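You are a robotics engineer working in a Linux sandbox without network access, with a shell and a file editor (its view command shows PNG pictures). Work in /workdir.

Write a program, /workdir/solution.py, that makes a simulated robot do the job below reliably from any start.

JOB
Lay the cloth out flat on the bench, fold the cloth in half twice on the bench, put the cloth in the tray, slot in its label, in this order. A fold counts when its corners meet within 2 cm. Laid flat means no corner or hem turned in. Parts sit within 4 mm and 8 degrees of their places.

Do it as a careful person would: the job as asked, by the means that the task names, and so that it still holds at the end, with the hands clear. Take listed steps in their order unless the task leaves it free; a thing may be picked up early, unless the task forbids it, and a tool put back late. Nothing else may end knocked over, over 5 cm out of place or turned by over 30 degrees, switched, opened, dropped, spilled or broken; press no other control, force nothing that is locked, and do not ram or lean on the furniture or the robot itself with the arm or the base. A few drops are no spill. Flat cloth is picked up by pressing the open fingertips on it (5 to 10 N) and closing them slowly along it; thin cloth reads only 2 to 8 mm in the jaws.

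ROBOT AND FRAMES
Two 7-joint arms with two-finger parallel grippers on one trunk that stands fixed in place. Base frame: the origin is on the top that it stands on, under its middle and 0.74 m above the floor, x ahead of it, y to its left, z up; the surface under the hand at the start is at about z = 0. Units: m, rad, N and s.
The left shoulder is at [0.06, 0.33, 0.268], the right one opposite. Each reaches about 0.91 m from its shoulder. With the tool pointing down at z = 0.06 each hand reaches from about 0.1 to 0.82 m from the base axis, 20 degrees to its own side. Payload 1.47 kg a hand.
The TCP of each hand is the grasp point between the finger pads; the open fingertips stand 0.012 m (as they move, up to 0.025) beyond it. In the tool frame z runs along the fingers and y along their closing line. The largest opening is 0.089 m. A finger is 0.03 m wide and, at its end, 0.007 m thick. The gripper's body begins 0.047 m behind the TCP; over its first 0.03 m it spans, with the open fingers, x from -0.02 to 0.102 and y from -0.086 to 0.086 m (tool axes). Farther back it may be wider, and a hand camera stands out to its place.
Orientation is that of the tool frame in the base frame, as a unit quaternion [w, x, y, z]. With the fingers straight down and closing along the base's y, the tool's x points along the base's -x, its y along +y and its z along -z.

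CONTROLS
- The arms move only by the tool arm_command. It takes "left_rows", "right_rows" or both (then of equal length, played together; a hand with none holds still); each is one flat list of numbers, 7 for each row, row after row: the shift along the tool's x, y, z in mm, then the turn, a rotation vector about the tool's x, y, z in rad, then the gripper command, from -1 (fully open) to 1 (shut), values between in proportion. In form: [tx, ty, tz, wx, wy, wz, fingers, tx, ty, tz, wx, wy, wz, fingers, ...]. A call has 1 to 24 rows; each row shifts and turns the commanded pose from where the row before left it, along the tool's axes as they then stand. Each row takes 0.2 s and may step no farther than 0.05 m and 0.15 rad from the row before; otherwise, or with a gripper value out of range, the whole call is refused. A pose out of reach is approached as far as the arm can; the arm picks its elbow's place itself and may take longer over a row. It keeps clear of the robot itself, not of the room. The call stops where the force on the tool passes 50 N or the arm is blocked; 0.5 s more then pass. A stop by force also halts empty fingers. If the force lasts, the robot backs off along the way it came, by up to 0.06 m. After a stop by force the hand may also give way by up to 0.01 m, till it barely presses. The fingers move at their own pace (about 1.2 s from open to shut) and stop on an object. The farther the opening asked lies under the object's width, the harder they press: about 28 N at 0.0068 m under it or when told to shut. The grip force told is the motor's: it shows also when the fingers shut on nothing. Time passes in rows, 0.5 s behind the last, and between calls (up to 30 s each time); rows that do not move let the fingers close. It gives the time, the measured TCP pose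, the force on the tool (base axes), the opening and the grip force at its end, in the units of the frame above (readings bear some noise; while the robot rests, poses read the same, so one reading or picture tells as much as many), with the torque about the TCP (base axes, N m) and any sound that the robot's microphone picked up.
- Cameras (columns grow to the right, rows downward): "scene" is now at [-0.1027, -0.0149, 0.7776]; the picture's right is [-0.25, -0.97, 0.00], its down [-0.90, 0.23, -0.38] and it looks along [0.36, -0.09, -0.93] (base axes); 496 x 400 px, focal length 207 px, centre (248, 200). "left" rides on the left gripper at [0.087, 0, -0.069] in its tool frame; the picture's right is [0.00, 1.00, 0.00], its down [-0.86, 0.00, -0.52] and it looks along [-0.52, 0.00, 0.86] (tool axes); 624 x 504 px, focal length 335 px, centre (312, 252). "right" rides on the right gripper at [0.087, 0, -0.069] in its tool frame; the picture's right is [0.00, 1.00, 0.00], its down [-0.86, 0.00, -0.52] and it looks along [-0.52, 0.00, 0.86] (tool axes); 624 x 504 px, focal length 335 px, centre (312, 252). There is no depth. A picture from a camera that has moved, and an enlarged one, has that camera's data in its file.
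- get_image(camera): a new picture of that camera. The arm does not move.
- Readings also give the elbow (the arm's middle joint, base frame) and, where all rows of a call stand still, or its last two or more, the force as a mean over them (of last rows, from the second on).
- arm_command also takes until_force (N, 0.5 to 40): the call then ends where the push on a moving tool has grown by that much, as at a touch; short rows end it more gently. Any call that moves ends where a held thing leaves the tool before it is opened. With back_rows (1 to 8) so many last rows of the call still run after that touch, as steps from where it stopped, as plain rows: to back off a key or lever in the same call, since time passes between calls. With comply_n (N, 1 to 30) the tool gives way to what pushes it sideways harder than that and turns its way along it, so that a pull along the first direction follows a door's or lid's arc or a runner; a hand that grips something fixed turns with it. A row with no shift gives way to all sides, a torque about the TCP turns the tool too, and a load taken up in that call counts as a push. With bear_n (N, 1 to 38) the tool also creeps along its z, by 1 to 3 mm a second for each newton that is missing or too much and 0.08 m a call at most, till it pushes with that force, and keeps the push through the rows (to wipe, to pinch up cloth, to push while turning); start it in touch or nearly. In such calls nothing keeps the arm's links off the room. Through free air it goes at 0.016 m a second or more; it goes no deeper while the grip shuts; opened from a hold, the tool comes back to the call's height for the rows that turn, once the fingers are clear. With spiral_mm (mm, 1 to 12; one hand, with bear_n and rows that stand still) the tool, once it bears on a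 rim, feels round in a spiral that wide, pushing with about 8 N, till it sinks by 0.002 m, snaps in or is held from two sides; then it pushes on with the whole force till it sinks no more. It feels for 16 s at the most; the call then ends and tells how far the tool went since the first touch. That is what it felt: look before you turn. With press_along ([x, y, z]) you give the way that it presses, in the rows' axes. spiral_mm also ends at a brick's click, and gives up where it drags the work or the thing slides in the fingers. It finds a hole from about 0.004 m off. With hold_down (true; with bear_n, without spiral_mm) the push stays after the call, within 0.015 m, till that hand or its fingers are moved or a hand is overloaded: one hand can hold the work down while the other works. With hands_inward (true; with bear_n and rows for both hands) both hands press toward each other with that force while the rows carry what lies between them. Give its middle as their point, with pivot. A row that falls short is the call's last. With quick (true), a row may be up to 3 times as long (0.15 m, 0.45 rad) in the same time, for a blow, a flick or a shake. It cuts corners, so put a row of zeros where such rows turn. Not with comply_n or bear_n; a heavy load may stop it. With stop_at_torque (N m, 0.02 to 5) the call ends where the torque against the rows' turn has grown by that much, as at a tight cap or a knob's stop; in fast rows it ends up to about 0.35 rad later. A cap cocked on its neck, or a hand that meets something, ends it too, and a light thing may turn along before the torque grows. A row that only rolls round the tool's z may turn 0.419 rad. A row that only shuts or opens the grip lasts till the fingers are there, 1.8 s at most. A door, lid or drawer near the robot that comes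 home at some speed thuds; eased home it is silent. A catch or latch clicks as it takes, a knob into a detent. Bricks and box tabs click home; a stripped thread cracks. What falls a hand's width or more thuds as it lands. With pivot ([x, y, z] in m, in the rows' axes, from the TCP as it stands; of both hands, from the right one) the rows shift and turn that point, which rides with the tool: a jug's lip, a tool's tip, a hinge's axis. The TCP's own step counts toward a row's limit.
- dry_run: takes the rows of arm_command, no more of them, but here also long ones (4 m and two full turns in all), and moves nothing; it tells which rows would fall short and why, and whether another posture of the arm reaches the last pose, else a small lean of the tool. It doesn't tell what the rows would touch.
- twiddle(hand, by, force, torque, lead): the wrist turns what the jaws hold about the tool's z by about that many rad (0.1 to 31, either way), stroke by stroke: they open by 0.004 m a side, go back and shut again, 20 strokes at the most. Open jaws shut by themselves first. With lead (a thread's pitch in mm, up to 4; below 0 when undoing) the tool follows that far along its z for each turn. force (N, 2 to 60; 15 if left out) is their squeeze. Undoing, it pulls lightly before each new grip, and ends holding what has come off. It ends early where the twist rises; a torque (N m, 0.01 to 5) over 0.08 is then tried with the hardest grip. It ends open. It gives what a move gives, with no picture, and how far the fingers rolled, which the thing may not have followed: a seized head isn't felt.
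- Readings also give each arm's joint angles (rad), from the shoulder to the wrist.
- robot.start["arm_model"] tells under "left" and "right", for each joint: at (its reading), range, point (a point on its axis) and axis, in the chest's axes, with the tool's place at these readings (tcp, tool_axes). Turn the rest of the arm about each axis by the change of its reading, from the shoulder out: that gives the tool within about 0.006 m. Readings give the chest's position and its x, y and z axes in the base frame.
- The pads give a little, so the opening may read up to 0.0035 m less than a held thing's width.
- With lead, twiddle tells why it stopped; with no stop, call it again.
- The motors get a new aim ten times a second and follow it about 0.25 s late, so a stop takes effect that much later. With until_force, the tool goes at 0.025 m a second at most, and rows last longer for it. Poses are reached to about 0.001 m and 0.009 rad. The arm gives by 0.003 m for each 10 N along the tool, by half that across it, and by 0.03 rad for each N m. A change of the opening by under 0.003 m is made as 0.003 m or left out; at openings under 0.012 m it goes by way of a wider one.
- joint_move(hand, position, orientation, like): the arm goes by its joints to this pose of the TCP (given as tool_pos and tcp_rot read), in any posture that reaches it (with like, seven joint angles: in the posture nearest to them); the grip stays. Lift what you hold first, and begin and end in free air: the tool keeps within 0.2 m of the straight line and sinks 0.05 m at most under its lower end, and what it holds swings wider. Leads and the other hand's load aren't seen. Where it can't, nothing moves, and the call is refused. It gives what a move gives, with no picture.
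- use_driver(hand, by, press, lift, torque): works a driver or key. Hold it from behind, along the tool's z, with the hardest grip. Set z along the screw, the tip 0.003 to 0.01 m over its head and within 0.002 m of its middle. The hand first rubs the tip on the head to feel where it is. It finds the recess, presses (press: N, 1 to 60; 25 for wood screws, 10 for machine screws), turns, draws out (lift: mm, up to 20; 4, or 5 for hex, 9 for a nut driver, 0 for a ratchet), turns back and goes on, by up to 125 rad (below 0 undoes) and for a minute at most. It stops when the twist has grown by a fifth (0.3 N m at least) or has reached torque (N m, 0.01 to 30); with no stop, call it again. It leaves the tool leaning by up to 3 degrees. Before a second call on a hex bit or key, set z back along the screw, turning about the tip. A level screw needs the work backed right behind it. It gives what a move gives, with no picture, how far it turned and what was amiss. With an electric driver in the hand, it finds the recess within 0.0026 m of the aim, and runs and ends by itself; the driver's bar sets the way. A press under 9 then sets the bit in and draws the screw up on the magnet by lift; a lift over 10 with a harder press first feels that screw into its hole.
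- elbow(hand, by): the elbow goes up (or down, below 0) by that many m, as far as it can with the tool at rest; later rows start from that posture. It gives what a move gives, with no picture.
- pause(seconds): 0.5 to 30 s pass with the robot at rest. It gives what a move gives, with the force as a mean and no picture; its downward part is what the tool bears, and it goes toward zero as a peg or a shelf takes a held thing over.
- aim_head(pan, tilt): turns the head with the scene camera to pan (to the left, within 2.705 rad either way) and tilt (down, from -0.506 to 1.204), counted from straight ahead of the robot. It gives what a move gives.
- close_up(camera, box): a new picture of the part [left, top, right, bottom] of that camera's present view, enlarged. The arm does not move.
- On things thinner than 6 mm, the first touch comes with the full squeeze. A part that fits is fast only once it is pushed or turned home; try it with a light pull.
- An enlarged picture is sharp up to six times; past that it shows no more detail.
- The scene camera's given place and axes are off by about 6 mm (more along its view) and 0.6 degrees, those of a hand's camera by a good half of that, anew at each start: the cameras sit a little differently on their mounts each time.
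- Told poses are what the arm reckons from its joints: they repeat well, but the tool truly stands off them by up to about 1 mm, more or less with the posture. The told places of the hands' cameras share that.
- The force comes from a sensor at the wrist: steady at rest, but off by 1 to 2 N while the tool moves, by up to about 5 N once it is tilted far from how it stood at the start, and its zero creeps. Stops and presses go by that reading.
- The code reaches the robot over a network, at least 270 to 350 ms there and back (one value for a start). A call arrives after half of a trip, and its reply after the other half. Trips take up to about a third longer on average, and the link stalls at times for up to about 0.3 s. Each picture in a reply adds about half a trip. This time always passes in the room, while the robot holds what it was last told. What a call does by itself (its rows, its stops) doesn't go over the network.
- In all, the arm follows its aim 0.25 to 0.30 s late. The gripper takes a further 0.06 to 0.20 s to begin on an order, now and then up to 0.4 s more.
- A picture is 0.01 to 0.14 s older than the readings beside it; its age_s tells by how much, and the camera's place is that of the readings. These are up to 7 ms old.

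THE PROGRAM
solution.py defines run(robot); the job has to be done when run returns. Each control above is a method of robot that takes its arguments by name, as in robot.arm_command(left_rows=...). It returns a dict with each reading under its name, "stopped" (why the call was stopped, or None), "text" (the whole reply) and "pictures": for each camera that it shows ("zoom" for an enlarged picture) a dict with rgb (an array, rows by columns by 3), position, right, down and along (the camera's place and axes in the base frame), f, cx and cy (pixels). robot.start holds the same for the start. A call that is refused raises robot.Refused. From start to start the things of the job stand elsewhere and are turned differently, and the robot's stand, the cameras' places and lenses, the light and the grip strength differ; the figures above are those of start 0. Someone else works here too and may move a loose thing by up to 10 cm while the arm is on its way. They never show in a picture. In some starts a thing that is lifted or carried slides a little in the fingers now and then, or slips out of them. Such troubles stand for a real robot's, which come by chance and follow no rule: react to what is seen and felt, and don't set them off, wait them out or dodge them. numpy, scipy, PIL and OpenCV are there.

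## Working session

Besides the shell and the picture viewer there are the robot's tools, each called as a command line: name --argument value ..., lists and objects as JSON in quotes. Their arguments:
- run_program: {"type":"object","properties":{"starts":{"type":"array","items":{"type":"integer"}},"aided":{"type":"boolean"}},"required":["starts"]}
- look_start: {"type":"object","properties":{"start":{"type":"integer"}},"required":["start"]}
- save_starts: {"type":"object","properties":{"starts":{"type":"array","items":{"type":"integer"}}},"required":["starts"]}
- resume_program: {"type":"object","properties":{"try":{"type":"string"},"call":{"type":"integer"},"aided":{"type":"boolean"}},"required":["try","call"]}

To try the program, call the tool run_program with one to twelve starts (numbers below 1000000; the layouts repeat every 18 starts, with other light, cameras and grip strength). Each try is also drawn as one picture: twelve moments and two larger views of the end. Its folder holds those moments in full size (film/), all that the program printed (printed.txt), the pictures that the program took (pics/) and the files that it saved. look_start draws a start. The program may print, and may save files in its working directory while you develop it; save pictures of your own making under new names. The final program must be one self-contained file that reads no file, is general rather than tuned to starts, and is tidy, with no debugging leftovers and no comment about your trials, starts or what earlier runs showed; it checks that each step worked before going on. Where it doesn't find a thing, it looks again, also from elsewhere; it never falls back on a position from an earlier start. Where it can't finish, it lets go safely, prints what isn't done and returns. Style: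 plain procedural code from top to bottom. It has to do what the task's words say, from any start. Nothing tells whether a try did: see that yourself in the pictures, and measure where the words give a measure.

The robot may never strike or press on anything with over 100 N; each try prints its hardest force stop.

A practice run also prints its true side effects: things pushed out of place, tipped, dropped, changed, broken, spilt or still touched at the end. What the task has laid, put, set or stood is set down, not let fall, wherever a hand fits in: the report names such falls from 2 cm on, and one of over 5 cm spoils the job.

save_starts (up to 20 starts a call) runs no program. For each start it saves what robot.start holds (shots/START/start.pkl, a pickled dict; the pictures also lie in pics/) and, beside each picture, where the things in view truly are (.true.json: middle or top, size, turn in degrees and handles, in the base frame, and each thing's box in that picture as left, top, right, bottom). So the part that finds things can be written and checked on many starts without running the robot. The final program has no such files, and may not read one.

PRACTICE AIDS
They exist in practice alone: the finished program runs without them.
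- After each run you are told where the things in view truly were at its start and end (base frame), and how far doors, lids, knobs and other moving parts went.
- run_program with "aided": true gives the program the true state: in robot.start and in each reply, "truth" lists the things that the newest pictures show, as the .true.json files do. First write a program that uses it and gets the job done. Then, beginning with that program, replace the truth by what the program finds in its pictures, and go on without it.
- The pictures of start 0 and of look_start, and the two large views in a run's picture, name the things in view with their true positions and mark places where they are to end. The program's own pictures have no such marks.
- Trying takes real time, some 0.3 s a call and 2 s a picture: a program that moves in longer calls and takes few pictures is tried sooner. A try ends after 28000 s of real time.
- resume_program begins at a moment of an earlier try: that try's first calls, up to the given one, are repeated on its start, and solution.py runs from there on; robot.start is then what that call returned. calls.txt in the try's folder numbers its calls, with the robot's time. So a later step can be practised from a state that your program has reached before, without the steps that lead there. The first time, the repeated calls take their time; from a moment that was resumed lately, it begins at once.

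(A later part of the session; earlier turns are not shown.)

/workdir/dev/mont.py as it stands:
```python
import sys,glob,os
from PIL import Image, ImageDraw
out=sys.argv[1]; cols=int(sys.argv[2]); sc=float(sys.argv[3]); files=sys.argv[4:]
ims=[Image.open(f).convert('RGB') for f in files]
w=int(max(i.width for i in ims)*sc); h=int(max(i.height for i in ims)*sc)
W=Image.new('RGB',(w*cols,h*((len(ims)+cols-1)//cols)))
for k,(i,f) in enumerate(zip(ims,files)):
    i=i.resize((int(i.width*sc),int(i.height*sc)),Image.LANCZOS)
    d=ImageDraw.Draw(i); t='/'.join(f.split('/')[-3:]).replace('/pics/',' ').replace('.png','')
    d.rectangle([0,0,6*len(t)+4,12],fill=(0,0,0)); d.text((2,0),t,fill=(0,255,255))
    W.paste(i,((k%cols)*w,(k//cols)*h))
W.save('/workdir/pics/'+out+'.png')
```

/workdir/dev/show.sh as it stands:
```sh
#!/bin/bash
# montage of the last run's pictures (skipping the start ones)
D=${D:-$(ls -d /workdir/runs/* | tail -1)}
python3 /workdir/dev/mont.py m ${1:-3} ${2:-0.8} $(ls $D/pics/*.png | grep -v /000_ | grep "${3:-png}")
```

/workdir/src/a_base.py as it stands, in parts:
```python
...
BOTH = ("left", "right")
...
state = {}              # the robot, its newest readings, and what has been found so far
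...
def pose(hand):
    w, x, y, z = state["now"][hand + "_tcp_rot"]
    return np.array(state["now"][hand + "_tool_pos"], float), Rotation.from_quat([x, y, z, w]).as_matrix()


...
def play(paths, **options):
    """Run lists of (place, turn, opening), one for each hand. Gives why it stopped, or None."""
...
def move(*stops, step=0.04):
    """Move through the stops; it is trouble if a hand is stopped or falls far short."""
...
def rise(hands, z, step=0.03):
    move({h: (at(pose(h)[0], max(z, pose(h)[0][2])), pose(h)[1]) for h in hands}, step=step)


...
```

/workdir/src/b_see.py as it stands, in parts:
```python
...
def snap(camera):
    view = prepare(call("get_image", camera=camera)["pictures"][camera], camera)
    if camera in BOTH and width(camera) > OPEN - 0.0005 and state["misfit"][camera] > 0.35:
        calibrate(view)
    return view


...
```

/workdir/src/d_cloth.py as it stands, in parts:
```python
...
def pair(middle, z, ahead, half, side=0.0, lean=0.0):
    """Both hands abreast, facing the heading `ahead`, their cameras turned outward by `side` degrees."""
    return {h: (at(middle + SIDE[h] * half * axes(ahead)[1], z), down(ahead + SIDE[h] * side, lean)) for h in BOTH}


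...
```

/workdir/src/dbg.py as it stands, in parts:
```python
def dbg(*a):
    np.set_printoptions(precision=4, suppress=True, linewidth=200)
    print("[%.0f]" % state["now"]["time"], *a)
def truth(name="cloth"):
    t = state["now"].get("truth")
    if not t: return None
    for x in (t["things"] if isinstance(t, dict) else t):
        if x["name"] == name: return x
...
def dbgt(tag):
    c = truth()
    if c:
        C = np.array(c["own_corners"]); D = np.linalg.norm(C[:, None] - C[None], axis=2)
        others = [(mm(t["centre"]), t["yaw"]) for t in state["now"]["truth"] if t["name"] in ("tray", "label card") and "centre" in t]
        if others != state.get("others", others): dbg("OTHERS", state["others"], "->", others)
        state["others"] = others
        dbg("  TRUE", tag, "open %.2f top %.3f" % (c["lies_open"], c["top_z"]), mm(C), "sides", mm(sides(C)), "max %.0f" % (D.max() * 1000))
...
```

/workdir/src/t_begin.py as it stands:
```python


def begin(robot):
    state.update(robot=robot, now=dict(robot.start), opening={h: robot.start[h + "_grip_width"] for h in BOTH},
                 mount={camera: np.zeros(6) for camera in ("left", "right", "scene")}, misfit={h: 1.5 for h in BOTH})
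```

```bash
cd /workdir; for s in 21 22; do grep -v "short\|touch\|swing" runs/032_start$s/printed.txt | cut -c1-170 | head -32; echo; done; D=runs/032_start22 bash dev/show.sh 6 0.5
```

```text
[0] find scene 2 0.95 [0.3772 0.4106 0.4076]
[4] calibrate left [ 4.9  2.5 -6.4 -1.3  1.6 -1.1] 0.26
[4] find left 2 0.86 [0.3799 0.4093 0.0251]
[9] calibrate right [  2.1   3.8   4.4 -16.6  -0.6  -2.4] 1.16
[9]   TRUE seen open 0.60 top 0.030 [[414, -409, 3], [447, -204, 5], [157, -186, 1], [149, -324, 1]] sides [208, 291, 138, 278] max 340
[9] seen [[413, -407], [442, -205], [153, -187], [146, -329]] [205, 290, 141, 279] 0.0487
[27] calibrate right [ 2.2  4.7  4.2 -7.1 -1.8 -1.8] 0.43
[27]   TRUE seen open 0.95 top 0.009 [[512, -164, 3], [545, 113, 5], [249, 149, 1], [238, -130, 1]] sides [279, 298, 279, 276] max 409
[27] seen [[510, -164], [543, 113], [251, 148], [238, -130]] [279, 295, 279, 274] 0.0793
[27] flat? True
[32]   TRUE corners open 0.95 top 0.009 [[512, -164, 3], [545, 113, 5], [249, 149, 1], [238, -130, 1]] sides [279, 298, 279, 276] max 409
[32] far corners [511, -165] [545, 113]
[47]    pinch left [0.5394, 0.0879, 0.0259] F [-0.2, 0.1, 8.5] w 0.0024 q [0.229, 0.532, 0.25, 1.969, -0.199, 0.661, 0.476]
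[47]    pinch right [0.5111, -0.1387, 0.0256] F [-0.1, 0.7, 8.0] w 0.0019 q [0.168, 0.408, 0.23, 2.169, -0.173, 0.574, 0.649]
[50]    lifted left [0.4586, 0.1134, 0.315] F [0.2, -0.6, -0.6] w 0.0024 q [0.183, -0.094, 0.298, 1.89, 0.028, 1.339, 0.471]
[50]    lifted right [0.4586, -0.1137, 0.3147] F [-0.1, -0.1, -0.6] w 0.0019 q [0.166, -0.089, 0.314, 1.883, 0.03, 1.347, 0.469]
[57]    laid left [0.3597, 0.1122, 0.1151] F [0.1, -0.1, 0.4] w 0.0024 q [0.229, -0.157, 0.401, 2.555, 0.094, 0.74, 0.56]
[57]    laid right [0.3619, -0.1126, 0.1157] F [-0.4, 0.0, -0.1] w 0.0019 q [0.211, -0.159, 0.417, 2.555, 0.091, 0.733, 0.557]
[57]   TRUE corners open 0.45 top 0.102 [[368, -116, 78], [364, 118, 79], [401, 141, 2], [396, -134, 1]] sides [234, 88, 275, 84] max 275
[57] far corners [399, -134] [406, 139]
[73] calibrate right [ 2.2  4.6  4.3 -8.  -1.5 -1.9] 0.42
[73]   TRUE seen open 0.48 top 0.027 [[405, -136, 1], [405, 144, 2], [405, 152, 1], [397, -142, 1]] sides [280, 8, 294, 10] max 294
[73] seen [[402, -140], [407, 151], [272, 136], [255, -143]] [291, 135, 280, 147] 0.0403
[90] calibrate right [ 2.3  5.   4.2 -4.5 -2.3 -1.8] 0.72
[90]   TRUE seen open 0.49 top 0.025 [[547, 132, 1], [260, 124, 3], [256, 132, 2], [551, 124, 1]] sides [287, 9, 295, 9] max 295
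[90] seen [[548, -15], [549, 131], [258, 134], [264, -2]] [146, 292, 136, 284] 0.0405
[120]    pinch left [0.4052, 0.109, 0.0283] F [1.4, -1.7, 5.7] w 0.0032 q [0.094, 0.187, 0.429, 2.552, 0.332, 0.332, 1.761]
[120]    pinch right [0.4036, 0.0155, 0.0286] F [-1.2, 1.0, 6.1] w 0.0045 q [0.405, 0.356, 0.344, 2.323, 0.113, 0.33, 2.189]
[123]    lifted left [0.3624, 0.1088, 0.166] F [1.1, -0.1, 0.3] w 0.0029 q [0.117, -0.335, 0.422, 2.567, 0.44, 0.827, 1.794]
[123]    lifted right [0.3626, 0.0164, 0.1661] F [-0.8, 0.2, -0.7] w 0.0029 q [0.403, -0.049, 0.398, 2.325, 0.246, 0.731, 2.213]
[123]   TRUE hang open 0.09 top 0.164 [[372, 132, 20], [358, 103, 18], [370, 127, 14], [372, 123, 16]] sides [32, 27, 5, 10] max 32
[140] calibrate right [ 2.2  4.8  4.2 -6.  -1.6 -2.1] 0.44

[0] find scene 2 0.79 [  0.3939   0.0096 269.9867]
[4] calibrate left [-2.8  2.6  1.4 -0.7  2.4  1.5] 0.32
[4] find left 2 0.89 [0.3794 0.0101 0.1955]
[11] calibrate right [-0.4 -1.2  6.2  1.2 -1.   1.1] 1.54
[11]   TRUE seen open 0.59 top 0.030 [[334, -832, 3], [365, -625, 5], [75, -610, 1], [68, -747, 1]] sides [209, 290, 137, 279] max 341
[11] seen [[336, -831], [365, -625], [75, -612], [68, -757]] [208, 290, 146, 278] 0.0483
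[31] calibrate right [-0.6 -1.3  6.3  0.9  0.4  0.1] 1.27
[31]   TRUE seen open 0.95 top 0.008 [[524, -467, 3], [539, -189, 5], [239, -173, 1], [249, -453, 1]] sides [278, 300, 280, 275] max 409
[31] seen [[523, -467], [536, -188], [242, -176], [249, -453]] [279, 295, 277, 275] 0.0775
[31] flat? True
[36]   TRUE corners open 0.95 top 0.008 [[524, -467, 3], [539, -189, 5], [239, -173, 1], [249, -453, 1]] sides [278, 300, 280, 275] max 409
[36] far corners [523, -468] [539, -187]
[50]    pinch left [0.5329, -0.2136, 0.0267] F [-0.3, -1.0, 7.5] w 0.0028 q [0.834, 1.251, 0.058, 0.648, -0.054, 1.241, 0.813]
[50]    pinch right [0.5216, -0.4431, 0.026] F [-0.9, 1.9, 7.7] w 0.0028 q [-0.211, 0.365, -0.03, 2.224, 0.021, 0.555, -0.208]
[54]    lifted left [0.4241, -0.2019, 0.313] F [-0.2, -0.4, -0.2] w 0.0025 q [0.967, 0.754, 0.014, 0.707, -0.014, 1.689, 1.283]
[54]    lifted right [0.4923, -0.4174, 0.3167] F [0.0, 0.5, 0.2] w 0.002 q [-0.183, -0.131, -0.014, 1.93, -0.007, 1.34, -0.508]
[61]    laid left [0.33, -0.234, 0.1152] F [0.1, -0.1, 0.1] w 0.0025 q [1.084, 0.632, 0.052, 1.487, -0.037, 1.019, 1.461]
[61]    laid right [0.4004, -0.4477, 0.1143] F [0.0, 0.2, 0.1] w 0.002 q [-0.215, -0.183, -0.122, 2.597, -0.028, 0.726, -0.627]
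[61]   TRUE corners open 0.50 top 0.100 [[409, -448, 77], [334, -228, 78], [375, -184, 2], [441, -456, 1]] sides [232, 97, 280, 83] max 280
[61] far corners [443, -456] [375, -184]
[77]   TRUE seen open 0.50 top 0.015 [[452, -453, 2], [378, -185, 2], [379, -175, 1], [440, -460, 1]] sides [278, 10, 291, 14] max 291
[77] seen [[451, -455], [377, -177], [234, -211], [312, -502]] [288, 147, 300, 147] 0.0402
[93] calibrate right [-0.3 -1.6  6.  -3.  -2.   1.2] 11.81
[93]   TRUE seen open 0.50 top 0.014 [[551, -178, 2], [272, -178, 2], [263, -175, 1], [555, -194, 1]] sides [279, 10, 293, 17] max 293
[93] seen [[554, -326], [554, -179], [266, -177], [259, -323]] [146, 288, 147, 294] 0.0400
[118]    pinch left [0.4112, -0.2026, 0.0297] F [-0.1, -0.3, 7.3] w 0.0036 q [1.002, 0.709, -0.042, 1.681, 0.248, 0.592, 2.339]
[118]    pinch right [0.41, -0.3033, 0.0287] F [0.7, 0.7, 6.2] w 0.0036 q [-0.127, 0.059, 0.147, 2.665, 0.473, 0.454, 1.171]
[121]    lifted left [0.3689, -0.2002, 0.1635] F [0.0, -0.3, 0.0] w 0.0031 q [1.068, 0.422, -0.068, 1.721, 0.194, 0.84, 2.454]
[121]    lifted right [0.3671, -0.3004, 0.1664] F [0.1, 0.5, -0.4] w 0.0036 q [-0.161, -0.483, 0.122, 2.684, 0.325, 0.974, 1.333]
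[121]   TRUE hang open 0.09 top 0.164 [[377, -179, 21], [349, -198, 19], [348, -196, 12], [362, -193, 15]] sides [34, 7, 15, 21] max 35
[139] calibrate right [-0.7 -0.5  5.9  7.8 -0.2 -2.2] 1.14
[139]   TRUE seen open 0.26 top 0.028 [[420, -166, 1], [393, -187, 2], [390, -187, 1], [402, -190, 1]] sides [34, 3, 12, 30] max 37
```

View /workdir/pics/m.png

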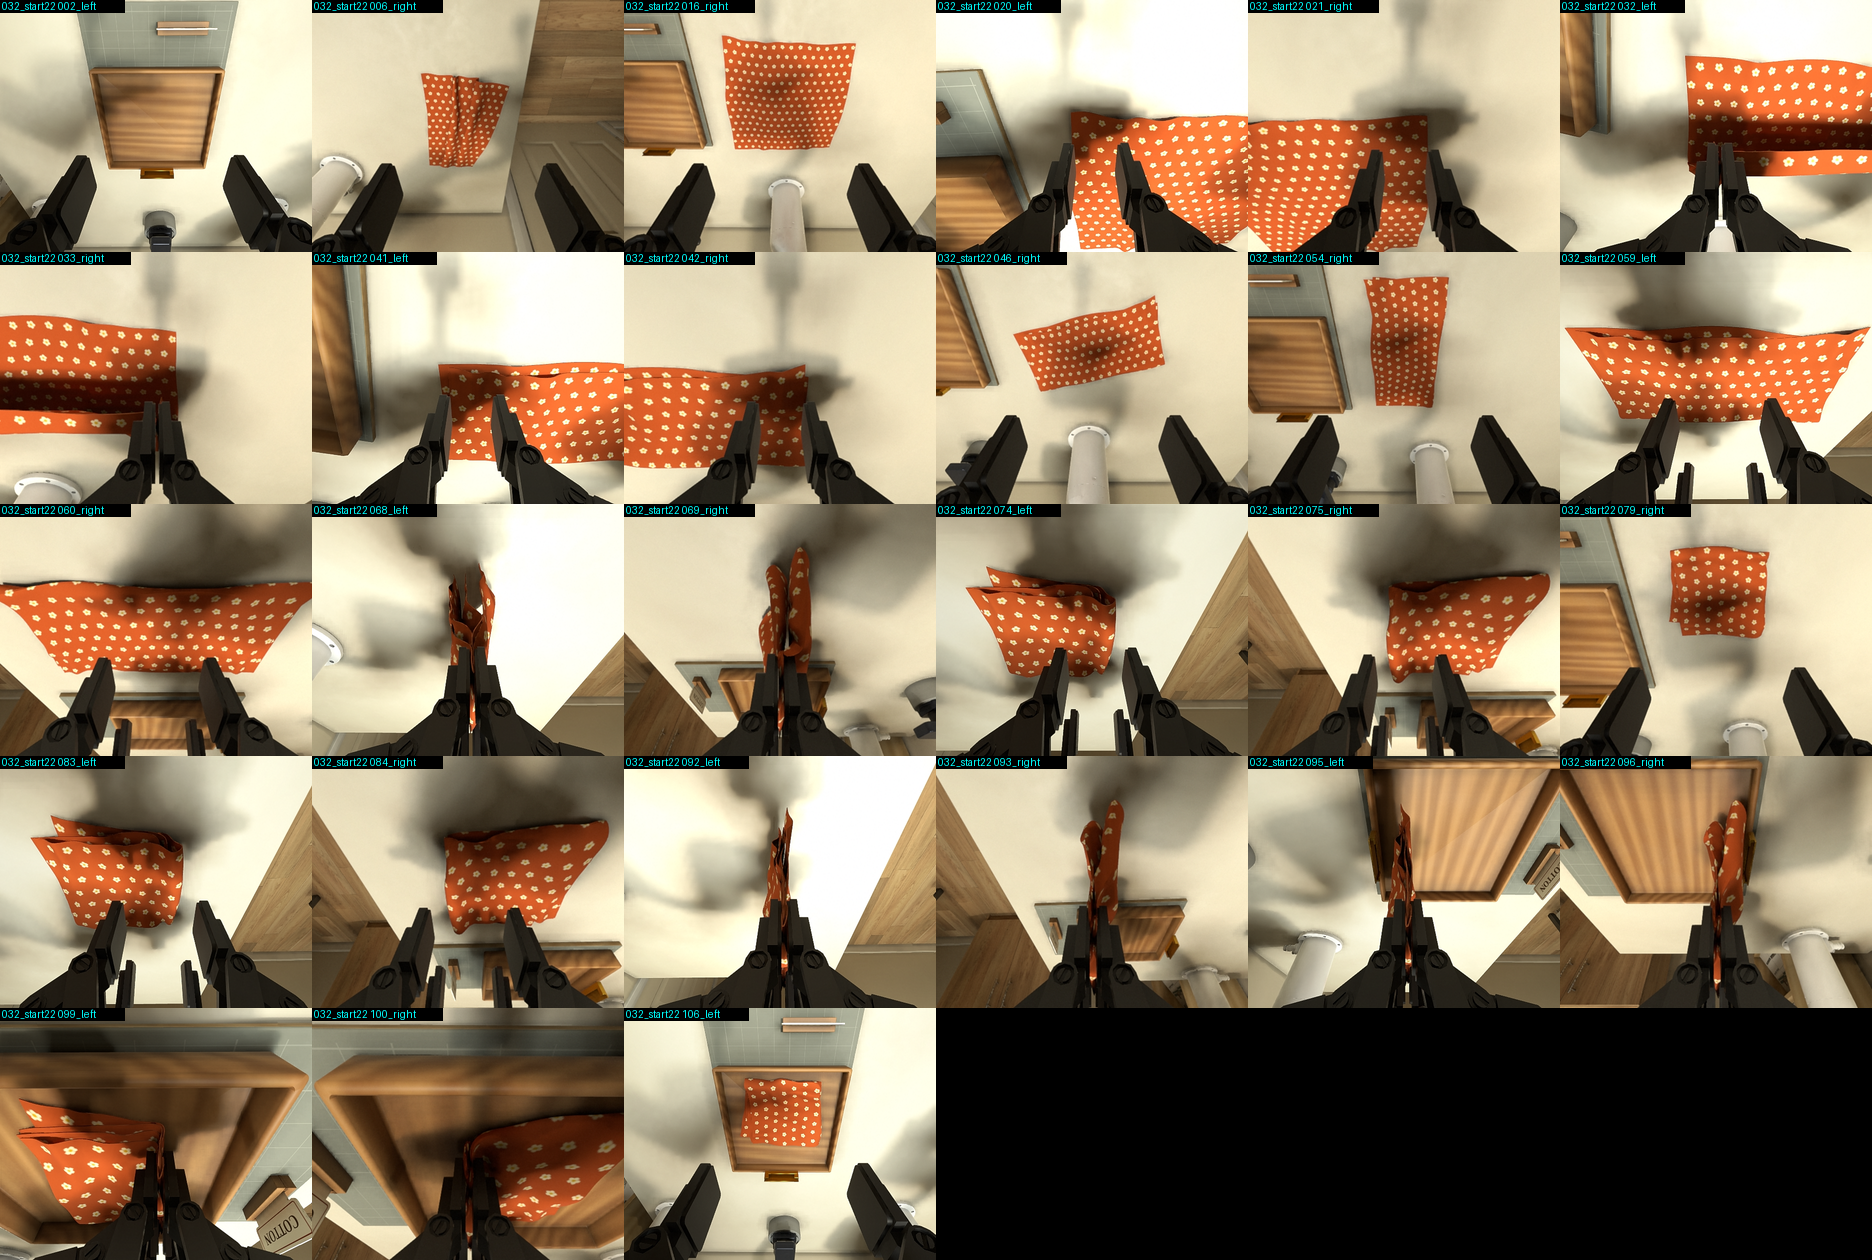

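```bash
cd /workdir; python3 dev/mont.py m 3 1.0 runs/032_start22/pics/{068_left,074_left,075_right}.png $(ls runs/032_start21/pics/*.png | sed -n '16,19p' | sed -n '1p;3p;4p'); cut -c1-150 runs/025_start0/printed.txt | grep -i "pic\|max\|carry"; cut -c1-120 runs/032_start22/calls.txt | sed -n '44,62p'
```

```text
   carry left t=101.7 [0.4139, -0.2026, 0.0406] F [-0.3, -0.4, 0.6] w 0.0597 0.0
   carry right t=101.7 [0.4125, -0.2981, 0.0403] F [0.0, -0.2, 0.1] w 0.0601 0.0
pic a left open 0.41 top 0.028 C [[526, -174, 1], [295, -182, 2], [291, -183, 1], [532, -195, 1]] sides [231.0, 4.0, 241.0, 22.0] {}
   carry left t=119.8 [0.3714, -0.2038, 0.1646] F [-0.8, 0.0, 0.1] w 0.0033 4.0
   carry right t=119.8 [0.3723, -0.2979, 0.1671] F [0.3, 0.0, -0.2] w 0.0033 11.3
pic a left open 0.07 top 0.165 C [[384, -178, 20], [364, -187, 16], [366, -186, 13], [381, -197, 17]] sides [22.0, 4.0, 19.0, 19.0] {}
   carry left t=125.2 [0.5221, -0.2039, 0.0361] F [-0.1, 0.0, 2.7] w 0.0036 4.6
   carry right t=125.2 [0.5219, -0.296, 0.0356] F [0.0, -0.5, 0.6] w 0.0036 10.6
pic a left open 0.22 top 0.036 C [[412, -170, 1], [400, -181, 2], [398, -182, 1], [402, -197, 1]] sides [16.0, 2.0, 16.0, 29.0] {}
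pic a left open 0.26 top 0.017 C [[411, -170, 1], [400, -182, 2], [397, -183, 1], [402, -197, 1]] sides [16.0, 3.0, 15.0, 28.0] {}
pic q right open 0.26 top 0.017 C [[411, -170, 1], [400, -182, 2], [397, -183, 1], [402, -197, 1]] sides [16.0, 3.0, 15.0, 28.0] {}
max corner distance 28
44 101.5 s get_image
45 102.0 s get_image
46 103.8 s arm_command
47 106.3 s arm_command
48 108.7 s arm_command
49 118.0 s arm_command
50 121.1 s arm_command
51 121.4 s get_image
52 122.0 s get_image
53 126.6 s arm_command
54 128.7 s arm_command
55 130.6 s arm_command
56 130.9 s get_image
57 131.4 s get_image
58 135.1 s arm_command
59 138.6 s arm_command
60 138.9 s get_image
61 142.7 s arm_command
62 146.0 s arm_command
```

View /workdir/pics/m.png

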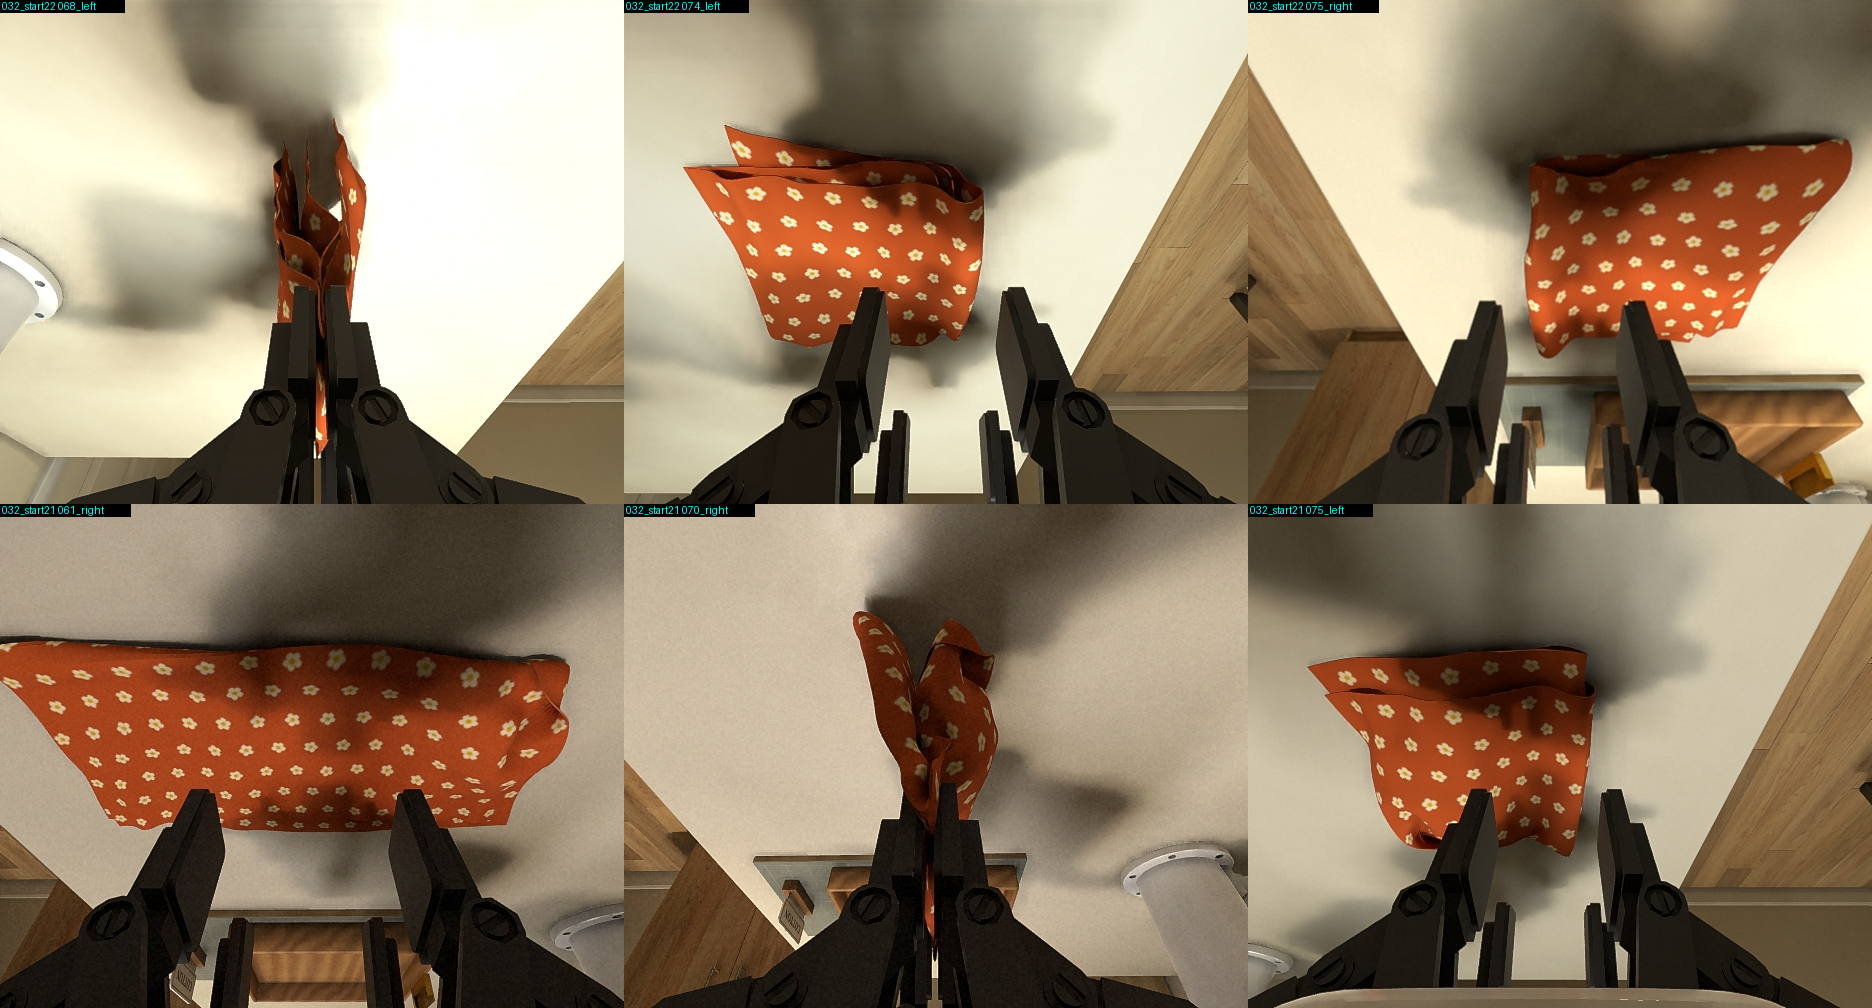

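```bash
cd /workdir; for r in 013 014 015 016 017 018 019 020 021 022; do echo "=== $r"; d=runs/${r}_start0; ls $d | tr '\n' ' '; echo; grep -h "open 0\." $d/printed.txt | cut -c1-135 | awk '!s[$0]++' | tail -4; done; for f in e12 e13 e14 e15 e16 e17 e18; do echo "=== $f"; grep -v "pic(\|szoom\|init" dev/$f.py | cut -c1-170; done
```

```text
=== 013
calls.txt film film.png pics printed.txt solution.py 
open 0.58 top 0.136 C [[344, -491, 113], [259, -222, 112], [410, -164, 2], [483, -439, 1]] sides [282.0, 196.0, 285.0, 186.0] {}
pic a left open 0.47 top 0.020 C [[465, -441, 1], [405, -166, 2], [421, -160, 1], [479, -438, 1]] sides [281.0, 17.0, 284.0, 14.0] {}
pic a left open 0.48 top 0.025 C [[474, -441, 3], [419, -161, 2], [421, -160, 1], [480, -438, 1]] sides [285.0, 2.0, 284.0, 7.0] {}
pic e right open 0.48 top 0.025 C [[474, -441, 3], [419, -161, 2], [421, -160, 1], [480, -438, 1]] sides [285.0, 2.0, 284.0, 7.0] {}
=== 014
calls.txt film film.png pics printed.txt solution.py 
pic a left open 0.32 top 0.137 C [[548, -335, 2], [515, -445, 113], [434, -366, 12], [428, -318, 1]] sides [160.0, 152.0, 50.0, 121.0] 
pic a left open 0.28 top 0.049 C [[548, -334, 1], [526, -321, 1], [434, -366, 9], [427, -318, 1]] sides [26.0, 103.0, 49.0, 122.0] {}
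pic a left open 0.28 top 0.049 C [[548, -335, 1], [548, -328, 1], [434, -366, 10], [426, -317, 1]] sides [7.0, 121.0, 50.0, 123.0] {}
pic e right open 0.28 top 0.049 C [[548, -335, 1], [548, -328, 1], [434, -366, 10], [426, -317, 1]] sides [7.0, 121.0, 50.0, 123.0] {}
=== 015
calls.txt film film.png pics printed.txt solution.py 
pic a right open 0.42 top 0.034 C [[470, -448, 1], [425, -178, 2], [425, -176, 1], [475, -422, 4]] sides [274.0, 2.0, 251.0, 27.0] {}
pic a right open 0.38 top 0.090 C [[462, -442, 36], [436, -204, 2], [433, -200, 1], [467, -427, 43]] sides [242.0, 5.0, 233.0, 17.0] {}
=== 016
calls.txt film film.png pics printed.txt solution.py 
pic a right open 0.08 top 0.198 C [[497, -248, 55], [483, -213, 56], [478, -231, 39], [487, -242, 48]] sides [38.0, 25.0, 17.0, 14.0] {
pic a right open 0.24 top 0.062 C [[550, -336, 2], [513, -318, 4], [499, -309, 2], [503, -320, 1]] sides [41.0, 17.0, 12.0, 50.0] {}
pic a right open 0.29 top 0.019 C [[550, -336, 2], [513, -318, 4], [499, -309, 2], [503, -320, 1]] sides [41.0, 17.0, 12.0, 50.0] {}
pic e right open 0.29 top 0.019 C [[550, -336, 2], [513, -318, 4], [499, -309, 2], [503, -320, 1]] sides [41.0, 17.0, 12.0, 50.0] {}
=== 017
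calls.txt film film.png pics printed.txt solution.py 
=== 018
calls.txt film film.png pics printed.txt solution.py 
=== 019
calls.txt film film.png pics printed.txt solution.py 
pic e right open 0.48 top 0.025 C [[538, -188, 3], [248, -182, 2], [247, -180, 1], [536, -187, 1]] sides [290.0, 2.0, 289.0, 3.0] {}
=== 020
calls.txt film film.png pics printed.txt solution.py 
open 0.26 top 0.124 C [[350, -186, 94], [471, -183, 1], [493, -200, 1], [355, -187, 78]] sides [153.0, 28.0, 159.0, 17.0] {}
pic a left open 0.22 top 0.036 C [[462, -186, 6], [472, -182, 1], [493, -200, 1], [474, -187, 3]] sides [12.0, 28.0, 23.0, 12.0] {}
pic a left open 0.25 top 0.035 C [[464, -170, 1], [472, -182, 1], [493, -200, 1], [480, -187, 1]] sides [14.0, 28.0, 18.0, 23.0] {}
pic e right open 0.25 top 0.035 C [[464, -170, 1], [472, -182, 1], [493, -200, 1], [480, -187, 1]] sides [14.0, 28.0, 18.0, 23.0] {}
=== 021
calls.txt film film.png pics printed.txt solution.py 
open 0.48 top 0.020 C [[463, -441, 2], [392, -170, 2], [420, -160, 2], [474, -440, 1]] sides [280.0, 30.0, 285.0, 11.0] {}
open 0.48 top 0.015 C [[465, -440, 2], [394, -169, 2], [420, -160, 2], [474, -440, 1]] sides [280.0, 28.0, 285.0, 9.0] {}
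open 0.50 top 0.014 C [[492, -437, 1], [423, -162, 2], [425, -159, 1], [479, -440, 1]] sides [284.0, 4.0, 286.0, 13.0] {}
open 0.50 top 0.014 C [[492, -438, 1], [420, -160, 2], [425, -158, 1], [480, -440, 1]] sides [287.0, 5.0, 287.0, 12.0] {}
=== 022
calls.txt film film.png pics printed.txt solution.py 
pic a left open 0.50 top 0.017 C [[439, -446, 1], [386, -171, 2], [424, -160, 2], [473, -446, 1]] sides [280.0, 40.0, 290.0, 34.0] {}
pic a left open 0.51 top 0.015 C [[442, -449, 2], [410, -165, 3], [427, -159, 1], [474, -445, 1]] sides [286.0, 18.0, 290.0, 32.0] {}
pic q right open 0.51 top 0.015 C [[442, -449, 2], [410, -165, 3], [427, -159, 1], [474, -445, 1]] sides [286.0, 18.0, 290.0, 32.0] {}
pic q right open 0.51 top 0.015 C [[529, -222, 2], [242, -196, 3], [240, -178, 2], [531, -191, 1]] sides [288.0, 18.0, 291.0, 31.0] {}
=== e12
def run(robot):
    t0=time.time()
    C=corners()[:,:2]
    L,Rr=(C[1]+C[2])/2,(C[0]+C[3])/2
    e=unit(L-Rr); u=np.array([e[1],-e[0]])
    W={'left':[.04,.04,.033,.026,.019,.013,0,0,0],'right':[.06,.06,.05,.04,.03,.02,0,0,0]}
    A={'left':L-u*0.065-e*0.03,'right':Rr-u*0.065+e*0.04}
    R=down(yaw_of(e)+90)
    hs=list(A)
    go(right=(xy(A['right'],0.10),R,g_of(W['right'][0])))
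    go(left=(xy(A['left'],0.10),R,g_of(W['left'][0])))
    go(**{h:(xy(A[h],0.04),R) for h in hs})
    for h in hs: touch([h],W[h][0])
    shut2(W)
    play({h:[(*pose(h),1)]*3 for h in hs}); st('wait')
    rel(hs,[[0,0,0.008]],step=0.004)
    rel(hs,[[0,0,0.06]])
    print(time.time()-t0)
=== e13
def run(robot):
    t0=time.time()
    C=corners()[:,:2]
    L,Rr=(C[1]+C[2])/2,(C[0]+C[3])/2
    e=unit(L-Rr); u=np.array([e[1],-e[0]])
    W={'right':[.06,.06,.05,.04,.03,.02,0,0,0]}
    p=(L+Rr)/2-u*0.06
    R=down(yaw_of(e)+90)
    hs=['right']
    go(left=([0.5,-0.05,0.14],down(260,15),-1),right=(xy(p,0.10),R,g_of(W['right'][0])))
    go(right=(xy(p,0.04),R))
    for h in hs: touch([h],W[h][0])
    shut2(W)
    def z2():
    z2()
    rel(hs,[[0,0,0.008]],step=0.004)
    e3=xy(e,0); u3=xy(u,0); up=np.array([0,0,1.])
    rel(hs,[up*0.07+u3*0.02,up*0.16+u3*0.05+e3*0.05])
    z2()
    rel(hs,[-up*0.015-e3*0.01,-up*0.06-e3*0.08,-up*0.145-e3*0.19])
    z2()
    play({h:[(*pose(h),g_of(0.03))]*3 for h in hs})
    rel(hs,[[0,0,0.06]])
    z2()
    go(right=([0.52,-0.38,0.22],down(180),-1))
    print(time.time()-t0)
=== e14
def run(robot):
    jmove('right',[0.48,-0.44,0.15],down(90,10))
    jmove('left',[0.48,-0.15,0.15],down(270,10))
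    go(left=([0.48,-0.15,0.12],None,g_of(0.05)),right=([0.48,-0.44,0.12],None,g_of(0.05)))
    for tl,tr in ((25,25),(20,20),(15,15),(10,10),(20,0),(0,0)):
        go(left=([0.48,-0.19,0.12],down(270,tl)),right=([0.48,-0.39,0.12],down(90,tr)))
        for c,txt in (((0.48,-0.29),'a'),):
            P={'left':line(pose('left'),(np.array([c[0],c[1]+0.03,0.12]),pose('left')[1]),12,S['grip']['left']),'right':line(pose('right'),(np.array([c[0],c[1]-0.03,0.12]
            r=robot.dry_run(**{h+'_rows':[v for x in rows_of(pose(h),P[h]) for v in x] for h in P})
            print(tl,tr,r['text'][:600])
            r=play(P)
            print('   sep',np.linalg.norm(pose('left')[0]-pose('right')[0]).round(4), r['left_joint angles'], r['right_joint angles'], pose('left')[1][:,2].round(2), r['l
=== e15
def run(robot):
    t0=time.time()
    C=corners()[:,:2]
    L,Rr=(C[1]+C[2])/2,(C[0]+C[3])/2
    e=unit(L-Rr); u=np.array([e[1],-e[0]])
    p=(L+Rr)/2-u*0.07
    w=0.06
    a=yaw_of(e)
    go(right=(xy(p,0.10),down(a-90+90-90+90),g_of(w)))
    go(right=(xy(p,0.04),None))
    touch(['right'],w)
    drag('right',[(p,180-a),([0.39,-0.25],180-a)])
    go(right=(xy(pose('right')[0],0.10),None,-1))
    go(right=([0.52,-0.28,0.25],down(180)))
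    print(time.time()-t0)
=== e16
def run(robot):
    t0=time.time()
    C=corners()[:,:2]
    F,N=(C[0]+C[3])/2,(C[1]+C[2])/2
    u=unit(F-N); v=np.array([-u[1],u[0]]); a=yaw_of(u)
    wid=0.127
    half=wid/2-0.021
    m=F-v*wid/2-u*0.04
    Y={'left':270,'right':90}; T={'left':14,'right':14}
    hs=['left','right']
    W={h:[.06,.06,.05,.04,.03,.02,0,0,0] for h in hs}
    go(right=(xy(m-v*0.06,0.10),down(90+a,14),g_of(0.06)))
    jmove('left',xy(m+v*0.10,0.15),down(270+a,14))
    S['grip']['left']=g_of(0.06)
    carry(hs,[(*m,0.09,a),(*m,0.042,a)],half,0.03,Y,T)
    for h in hs: touch([h],0.06)
    def z2(s=False):
    z2()
    shut2(W)
    z2()
    o=np.array([0.50,-0.25])
    rel(hs,[[0,0,0.008]],step=0.004)
    carry(hs,[(*m,0.06,a),(*o,0.275,0)],half,0.02,Y,T)
    z2(1)
    u=np.array([1.,0])
    carry(hs,[(*(o-u*0.02),0.245,0),(*(o-u*0.16),0.125,0)],half,0.015,Y,T)
    z2(1)
    C=corners()[:,:2]
    b=(C[1]+C[2])/2; b[1]=o[1]
    carry(hs,[(*(b-u*0.10),0.09,0),(*(b-u*0.055),0.06,0),(*(b-u*0.03),0.045,0),(*(b-u*0.03),0.037,0)],half,0.012,Y,T)
    z2()
    play({h:[(*pose(h),g_of(0.06))]*3 for h in hs})
    rel(hs,[[0,0,0.06]])
    z2()
    go(left=([0.45,-0.05,0.2],None))
    go(right=([0.52,-0.28,0.22],down(180),-1))
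    print(time.time()-t0)
=== e17
def run(robot):
    hs=['left','right']
    for h in hs: S['grip'][h]=1
    v=unit(pose('left')[0][:2]-pose('right')[0][:2]); u=np.array([v[1],-v[0],0])
    def z2():
        for h in hs: note(robot.close_up(camera=h,box=[152,170,472,428]))
        print(ct())
    rel(hs,[-u*0.014],step=0.007)
    z2()
    play({h:[(*pose(h),1)]*4 for h in hs},bear_n=3); st('press')
    z2()
    ws=np.linspace(0,0.036,7)[1:]
    play({h:[(pose(h)[0]+u*w/2,pose(h)[1],g_of(w)) for w in ws] for h in hs},bear_n=3); st('open')
    z2()
    rel(hs,[[0,0,0.04]])
    z2()
=== e18
def run(robot):
    hs=['left','right']
    for h in hs: S['grip'][h]=1
    half=np.linalg.norm(pose('left')[0][:2]-pose('right')[0][:2])/2
    C=corners()[:,:2]
    b=(C[2]+C[3])/2; a=yaw_of(C[2]-C[3])-90; u=np.array([np.cos(np.radians(a)),np.sin(np.radians(a))])
    carry(hs,[(*(b-u*0.10),0.10,a),(*(b-u*0.06),0.06,a),(*(b-u*0.037),0.04,a),(*(b-u*0.037),0.03,a)],half,0.012,90)
    spread(hs,u,0.034)
    rel(hs,[[0,0,0.05]])
    go(left=([0.4,0.0,0.2],None),right=([0.42,-0.42,0.30],down(90,-10),-1))
    Q=seeq('right',a)
    p=Q.mean(0); a=yaw_of(Q[1]+Q[2]-Q[0]-Q[3]); w=0.06
    go(right=(xy(p,0.10),down(a),g_of(w)))
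    go(right=(xy(p,0.035),None))
    touch(['right'],w)
    drag('right',[(p,180-a),([0.39,-0.25],180-a)])
    go(right=(xy(pose('right')[0],0.10),None,-1))
    go(right=([0.52,-0.28,0.25],down(180)))
    seeq()
```

```bash
cd /workdir/src; cat >> t_begin.py <<'E'

def resume(robot):
    begin(robot)
    for h in BOTH:
        if robot.start[h + "_finger_force"] > 2: state["opening"][h] = 0.0
    y = 0.41 if truth("bench")["top"][1] > 0 else 0.01
    state["tray"] = np.array([0.38, y, 0.0])

def tquad():
    return np.array(truth()["own_corners"])[:, :2]
E
cat > mk.sh <<'E'
#!/bin/bash
cd /workdir/src; cat a_base.py b_see.py c_find.py d_cloth.py $(ls e_label.py 2>/dev/null) dbg.py t_begin.py "$@" > ../solution.py
E
chmod +x mk.sh; cat > t_x.py <<'E'

def run(robot):
    resume(robot)
    o = (pose("left")[0] + pose("right")[0])[:2] / 2; half = np.linalg.norm(pose("left")[0] - pose("right")[0]) / 2
    u = np.array([1.0, 0]); dbgt("hang")
    for f, z in ((0.015, 0.15), (0.035, 0.133), (0.055, 0.116), (0.08, 0.095), (0.11, 0.07), (0.14, 0.045), (0.15, 0.035), (0.18, 0.035)):
        move(pair(o + f * u, z, 0, half, 90, 12), step=0.012); snap("left"); dbgt("%.3f" % (o[0] + f))
    play({h: [(*pose(h), 0.04)] * 3 for h in BOTH}); dbgt("open")
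    rise(BOTH, 0.10, 0.015); snap("left"); dbgt("up")
E
./mk.sh t_x.py; grep -n "12[0-9]\.[0-9] s" ../runs/032_start21/calls.txt | head; grep -n " 9[0-9]\.[0-9] s" ../runs/032_start22/calls.txt
```

```text
51:51 123.0 s arm_command
52:52 123.3 s get_image
53:53 123.7 s get_image
54:54 128.3 s arm_command
40:40 93.4 s arm_command
41:41 93.7 s get_image
42:42 97.5 s arm_command
```

resume_program --try "032_start21" --call 52 --aided true

```text
start 21: the program ran to its end; ended at 144 s after 19 calls; force stops 0; side effects: none; picture: runs/033_start21/film.png
truly, at the start (base frame, m): cloth middle [0.294, -0.287, 0.006], its own corners [[0.414, -0.409, 0.003], [0.447, -0.204, 0.005], [0.157, -0.186, 0.001], [0.149, -0.324, 0.001]], 60% lying open; bench top [0.225, 0.18, 0.0], turned 90.0 degrees; tray top [0.38, 0.41, 0.014], turned 90.0 degrees; label card middle [0.55, 0.37, 0.035], turned 90.0 degrees; tray middle [0.38, 0.41, 0.037], turned 90.0 degrees; fabric project board middle [0.42, 0.41, 0.012], turned 90.0 degrees
truly, at the end (base frame, m): cloth middle [0.496, 0.058, 0.008], its own corners [[0.427, 0.125, 0.001], [0.415, 0.109, 0.002], [0.414, 0.124, 0.003], [0.424, 0.116, 0.002]], 24% lying open; bench top [0.225, 0.18, 0.0], turned 90.0 degrees; tray top [0.38, 0.41, 0.014], turned 90.0 degrees; label card middle [0.55, 0.37, 0.035], turned 90.0 degrees; fabric project board middle [0.42, 0.41, 0.012], turned 90.0 degrees; tray middle [0.38, 0.41, 0.037], turned 90.0 degrees
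[123]   TRUE hang open 0.09 top 0.164 [[370, 132, 19], [358, 102, 18], [368, 127, 13], [371, 123, 16]] sides [32, 27, 6, 10] max 32
[125]   TRUE 0.378 open 0.09 top 0.148 [[390, 133, 4], [374, 103, 2], [380, 127, 1], [389, 123, 1]] sides [34, 25, 10, 10] max 34
[127]   TRUE 0.398 open 0.11 top 0.131 [[403, 131, 1], [388, 103, 1], [386, 129, 1], [393, 124, 1]] sides [32, 26, 9, 12] max 32
[129]   TRUE 0.418 open 0.14 top 0.114 [[398, 132, 1], [389, 104, 1], [389, 130, 1], [396, 122, 1]] sides [29, 26, 11, 10] max 29
[131]   TRUE 0.443 open 0.16 top 0.092 [[397, 132, 1], [389, 104, 1], [389, 130, 2], [397, 122, 2]] sides [29, 26, 11, 10] max 29
[134]   TRUE 0.473 open 0.19 top 0.068 [[395, 133, 1], [395, 105, 1], [387, 131, 3], [395, 123, 2]] sides [28, 27, 11, 10] max 28
[136]   TRUE 0.503 open 0.21 top 0.043 [[397, 131, 1], [381, 107, 1], [384, 128, 4], [395, 122, 2]] sides [29, 21, 13, 9] max 29
[137]   TRUE 0.513 open 0.21 top 0.034 [[401, 127, 1], [390, 105, 2], [389, 124, 3], [400, 117, 2]] sides [25, 19, 13, 10] max 25
[139]   TRUE 0.543 open 0.21 top 0.033 [[428, 124, 1], [419, 104, 3], [417, 122, 3], [427, 114, 2]] sides [22, 18, 13, 10] max 22
[142]   TRUE open open 0.23 top 0.033 [[427, 125, 1], [415, 109, 2], [414, 125, 3], [424, 116, 1]] sides [20, 16, 14, 9] max 20
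[144]   TRUE up open 0.24 top 0.033 [[427, 125, 1], [415, 109, 2], [414, 124, 3], [424, 116, 2]] sides [20, 15, 13, 10] max 20
```

```bash
cd /workdir; bash dev/show.sh 5 0.6
```

```text
(no output)
```

View /workdir/pics/m.png

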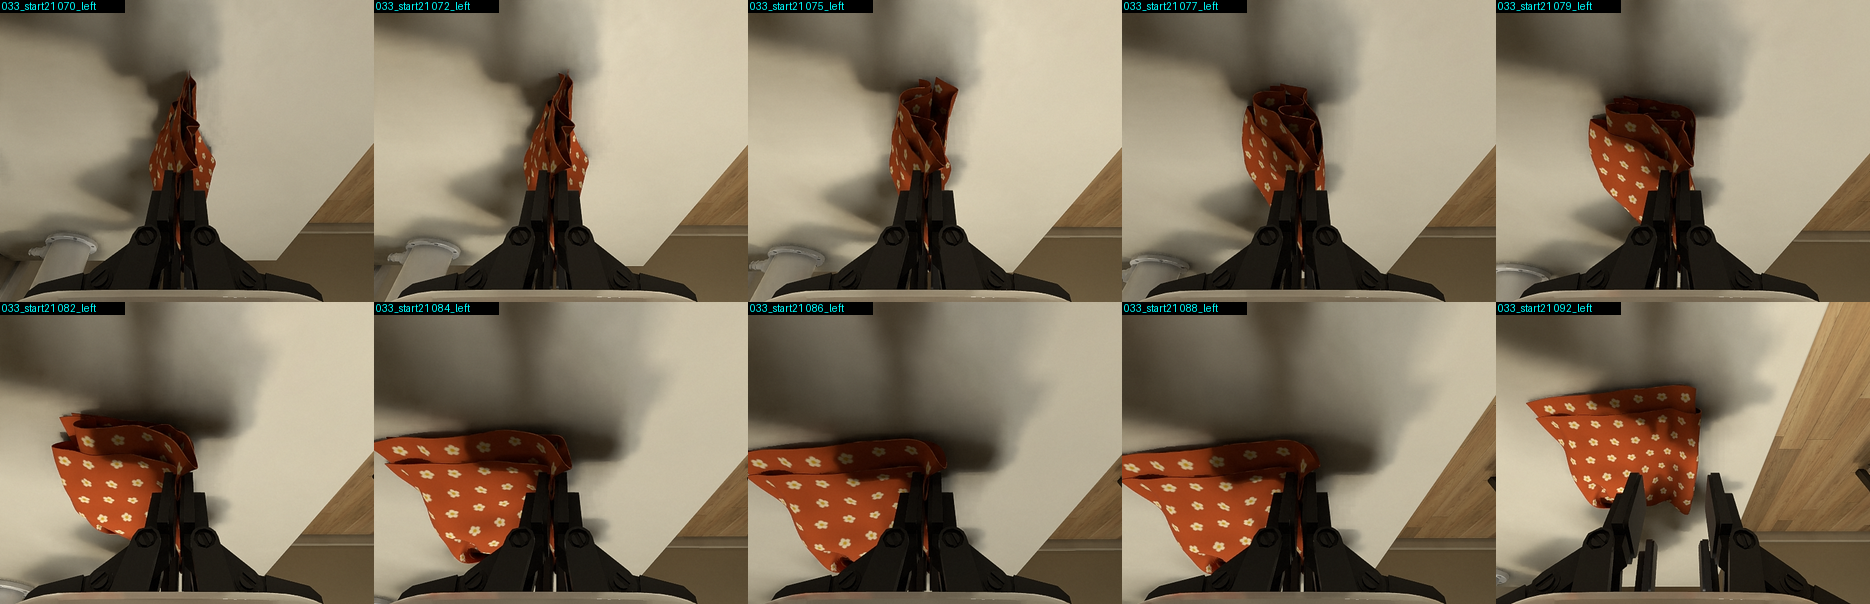

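```bash
cd /workdir; python3 dev/mont.py m 4 0.75 $(ls runs/032_start21/pics/*.png | sed -n '6p;9,15p')
```

```text
(no output)
```

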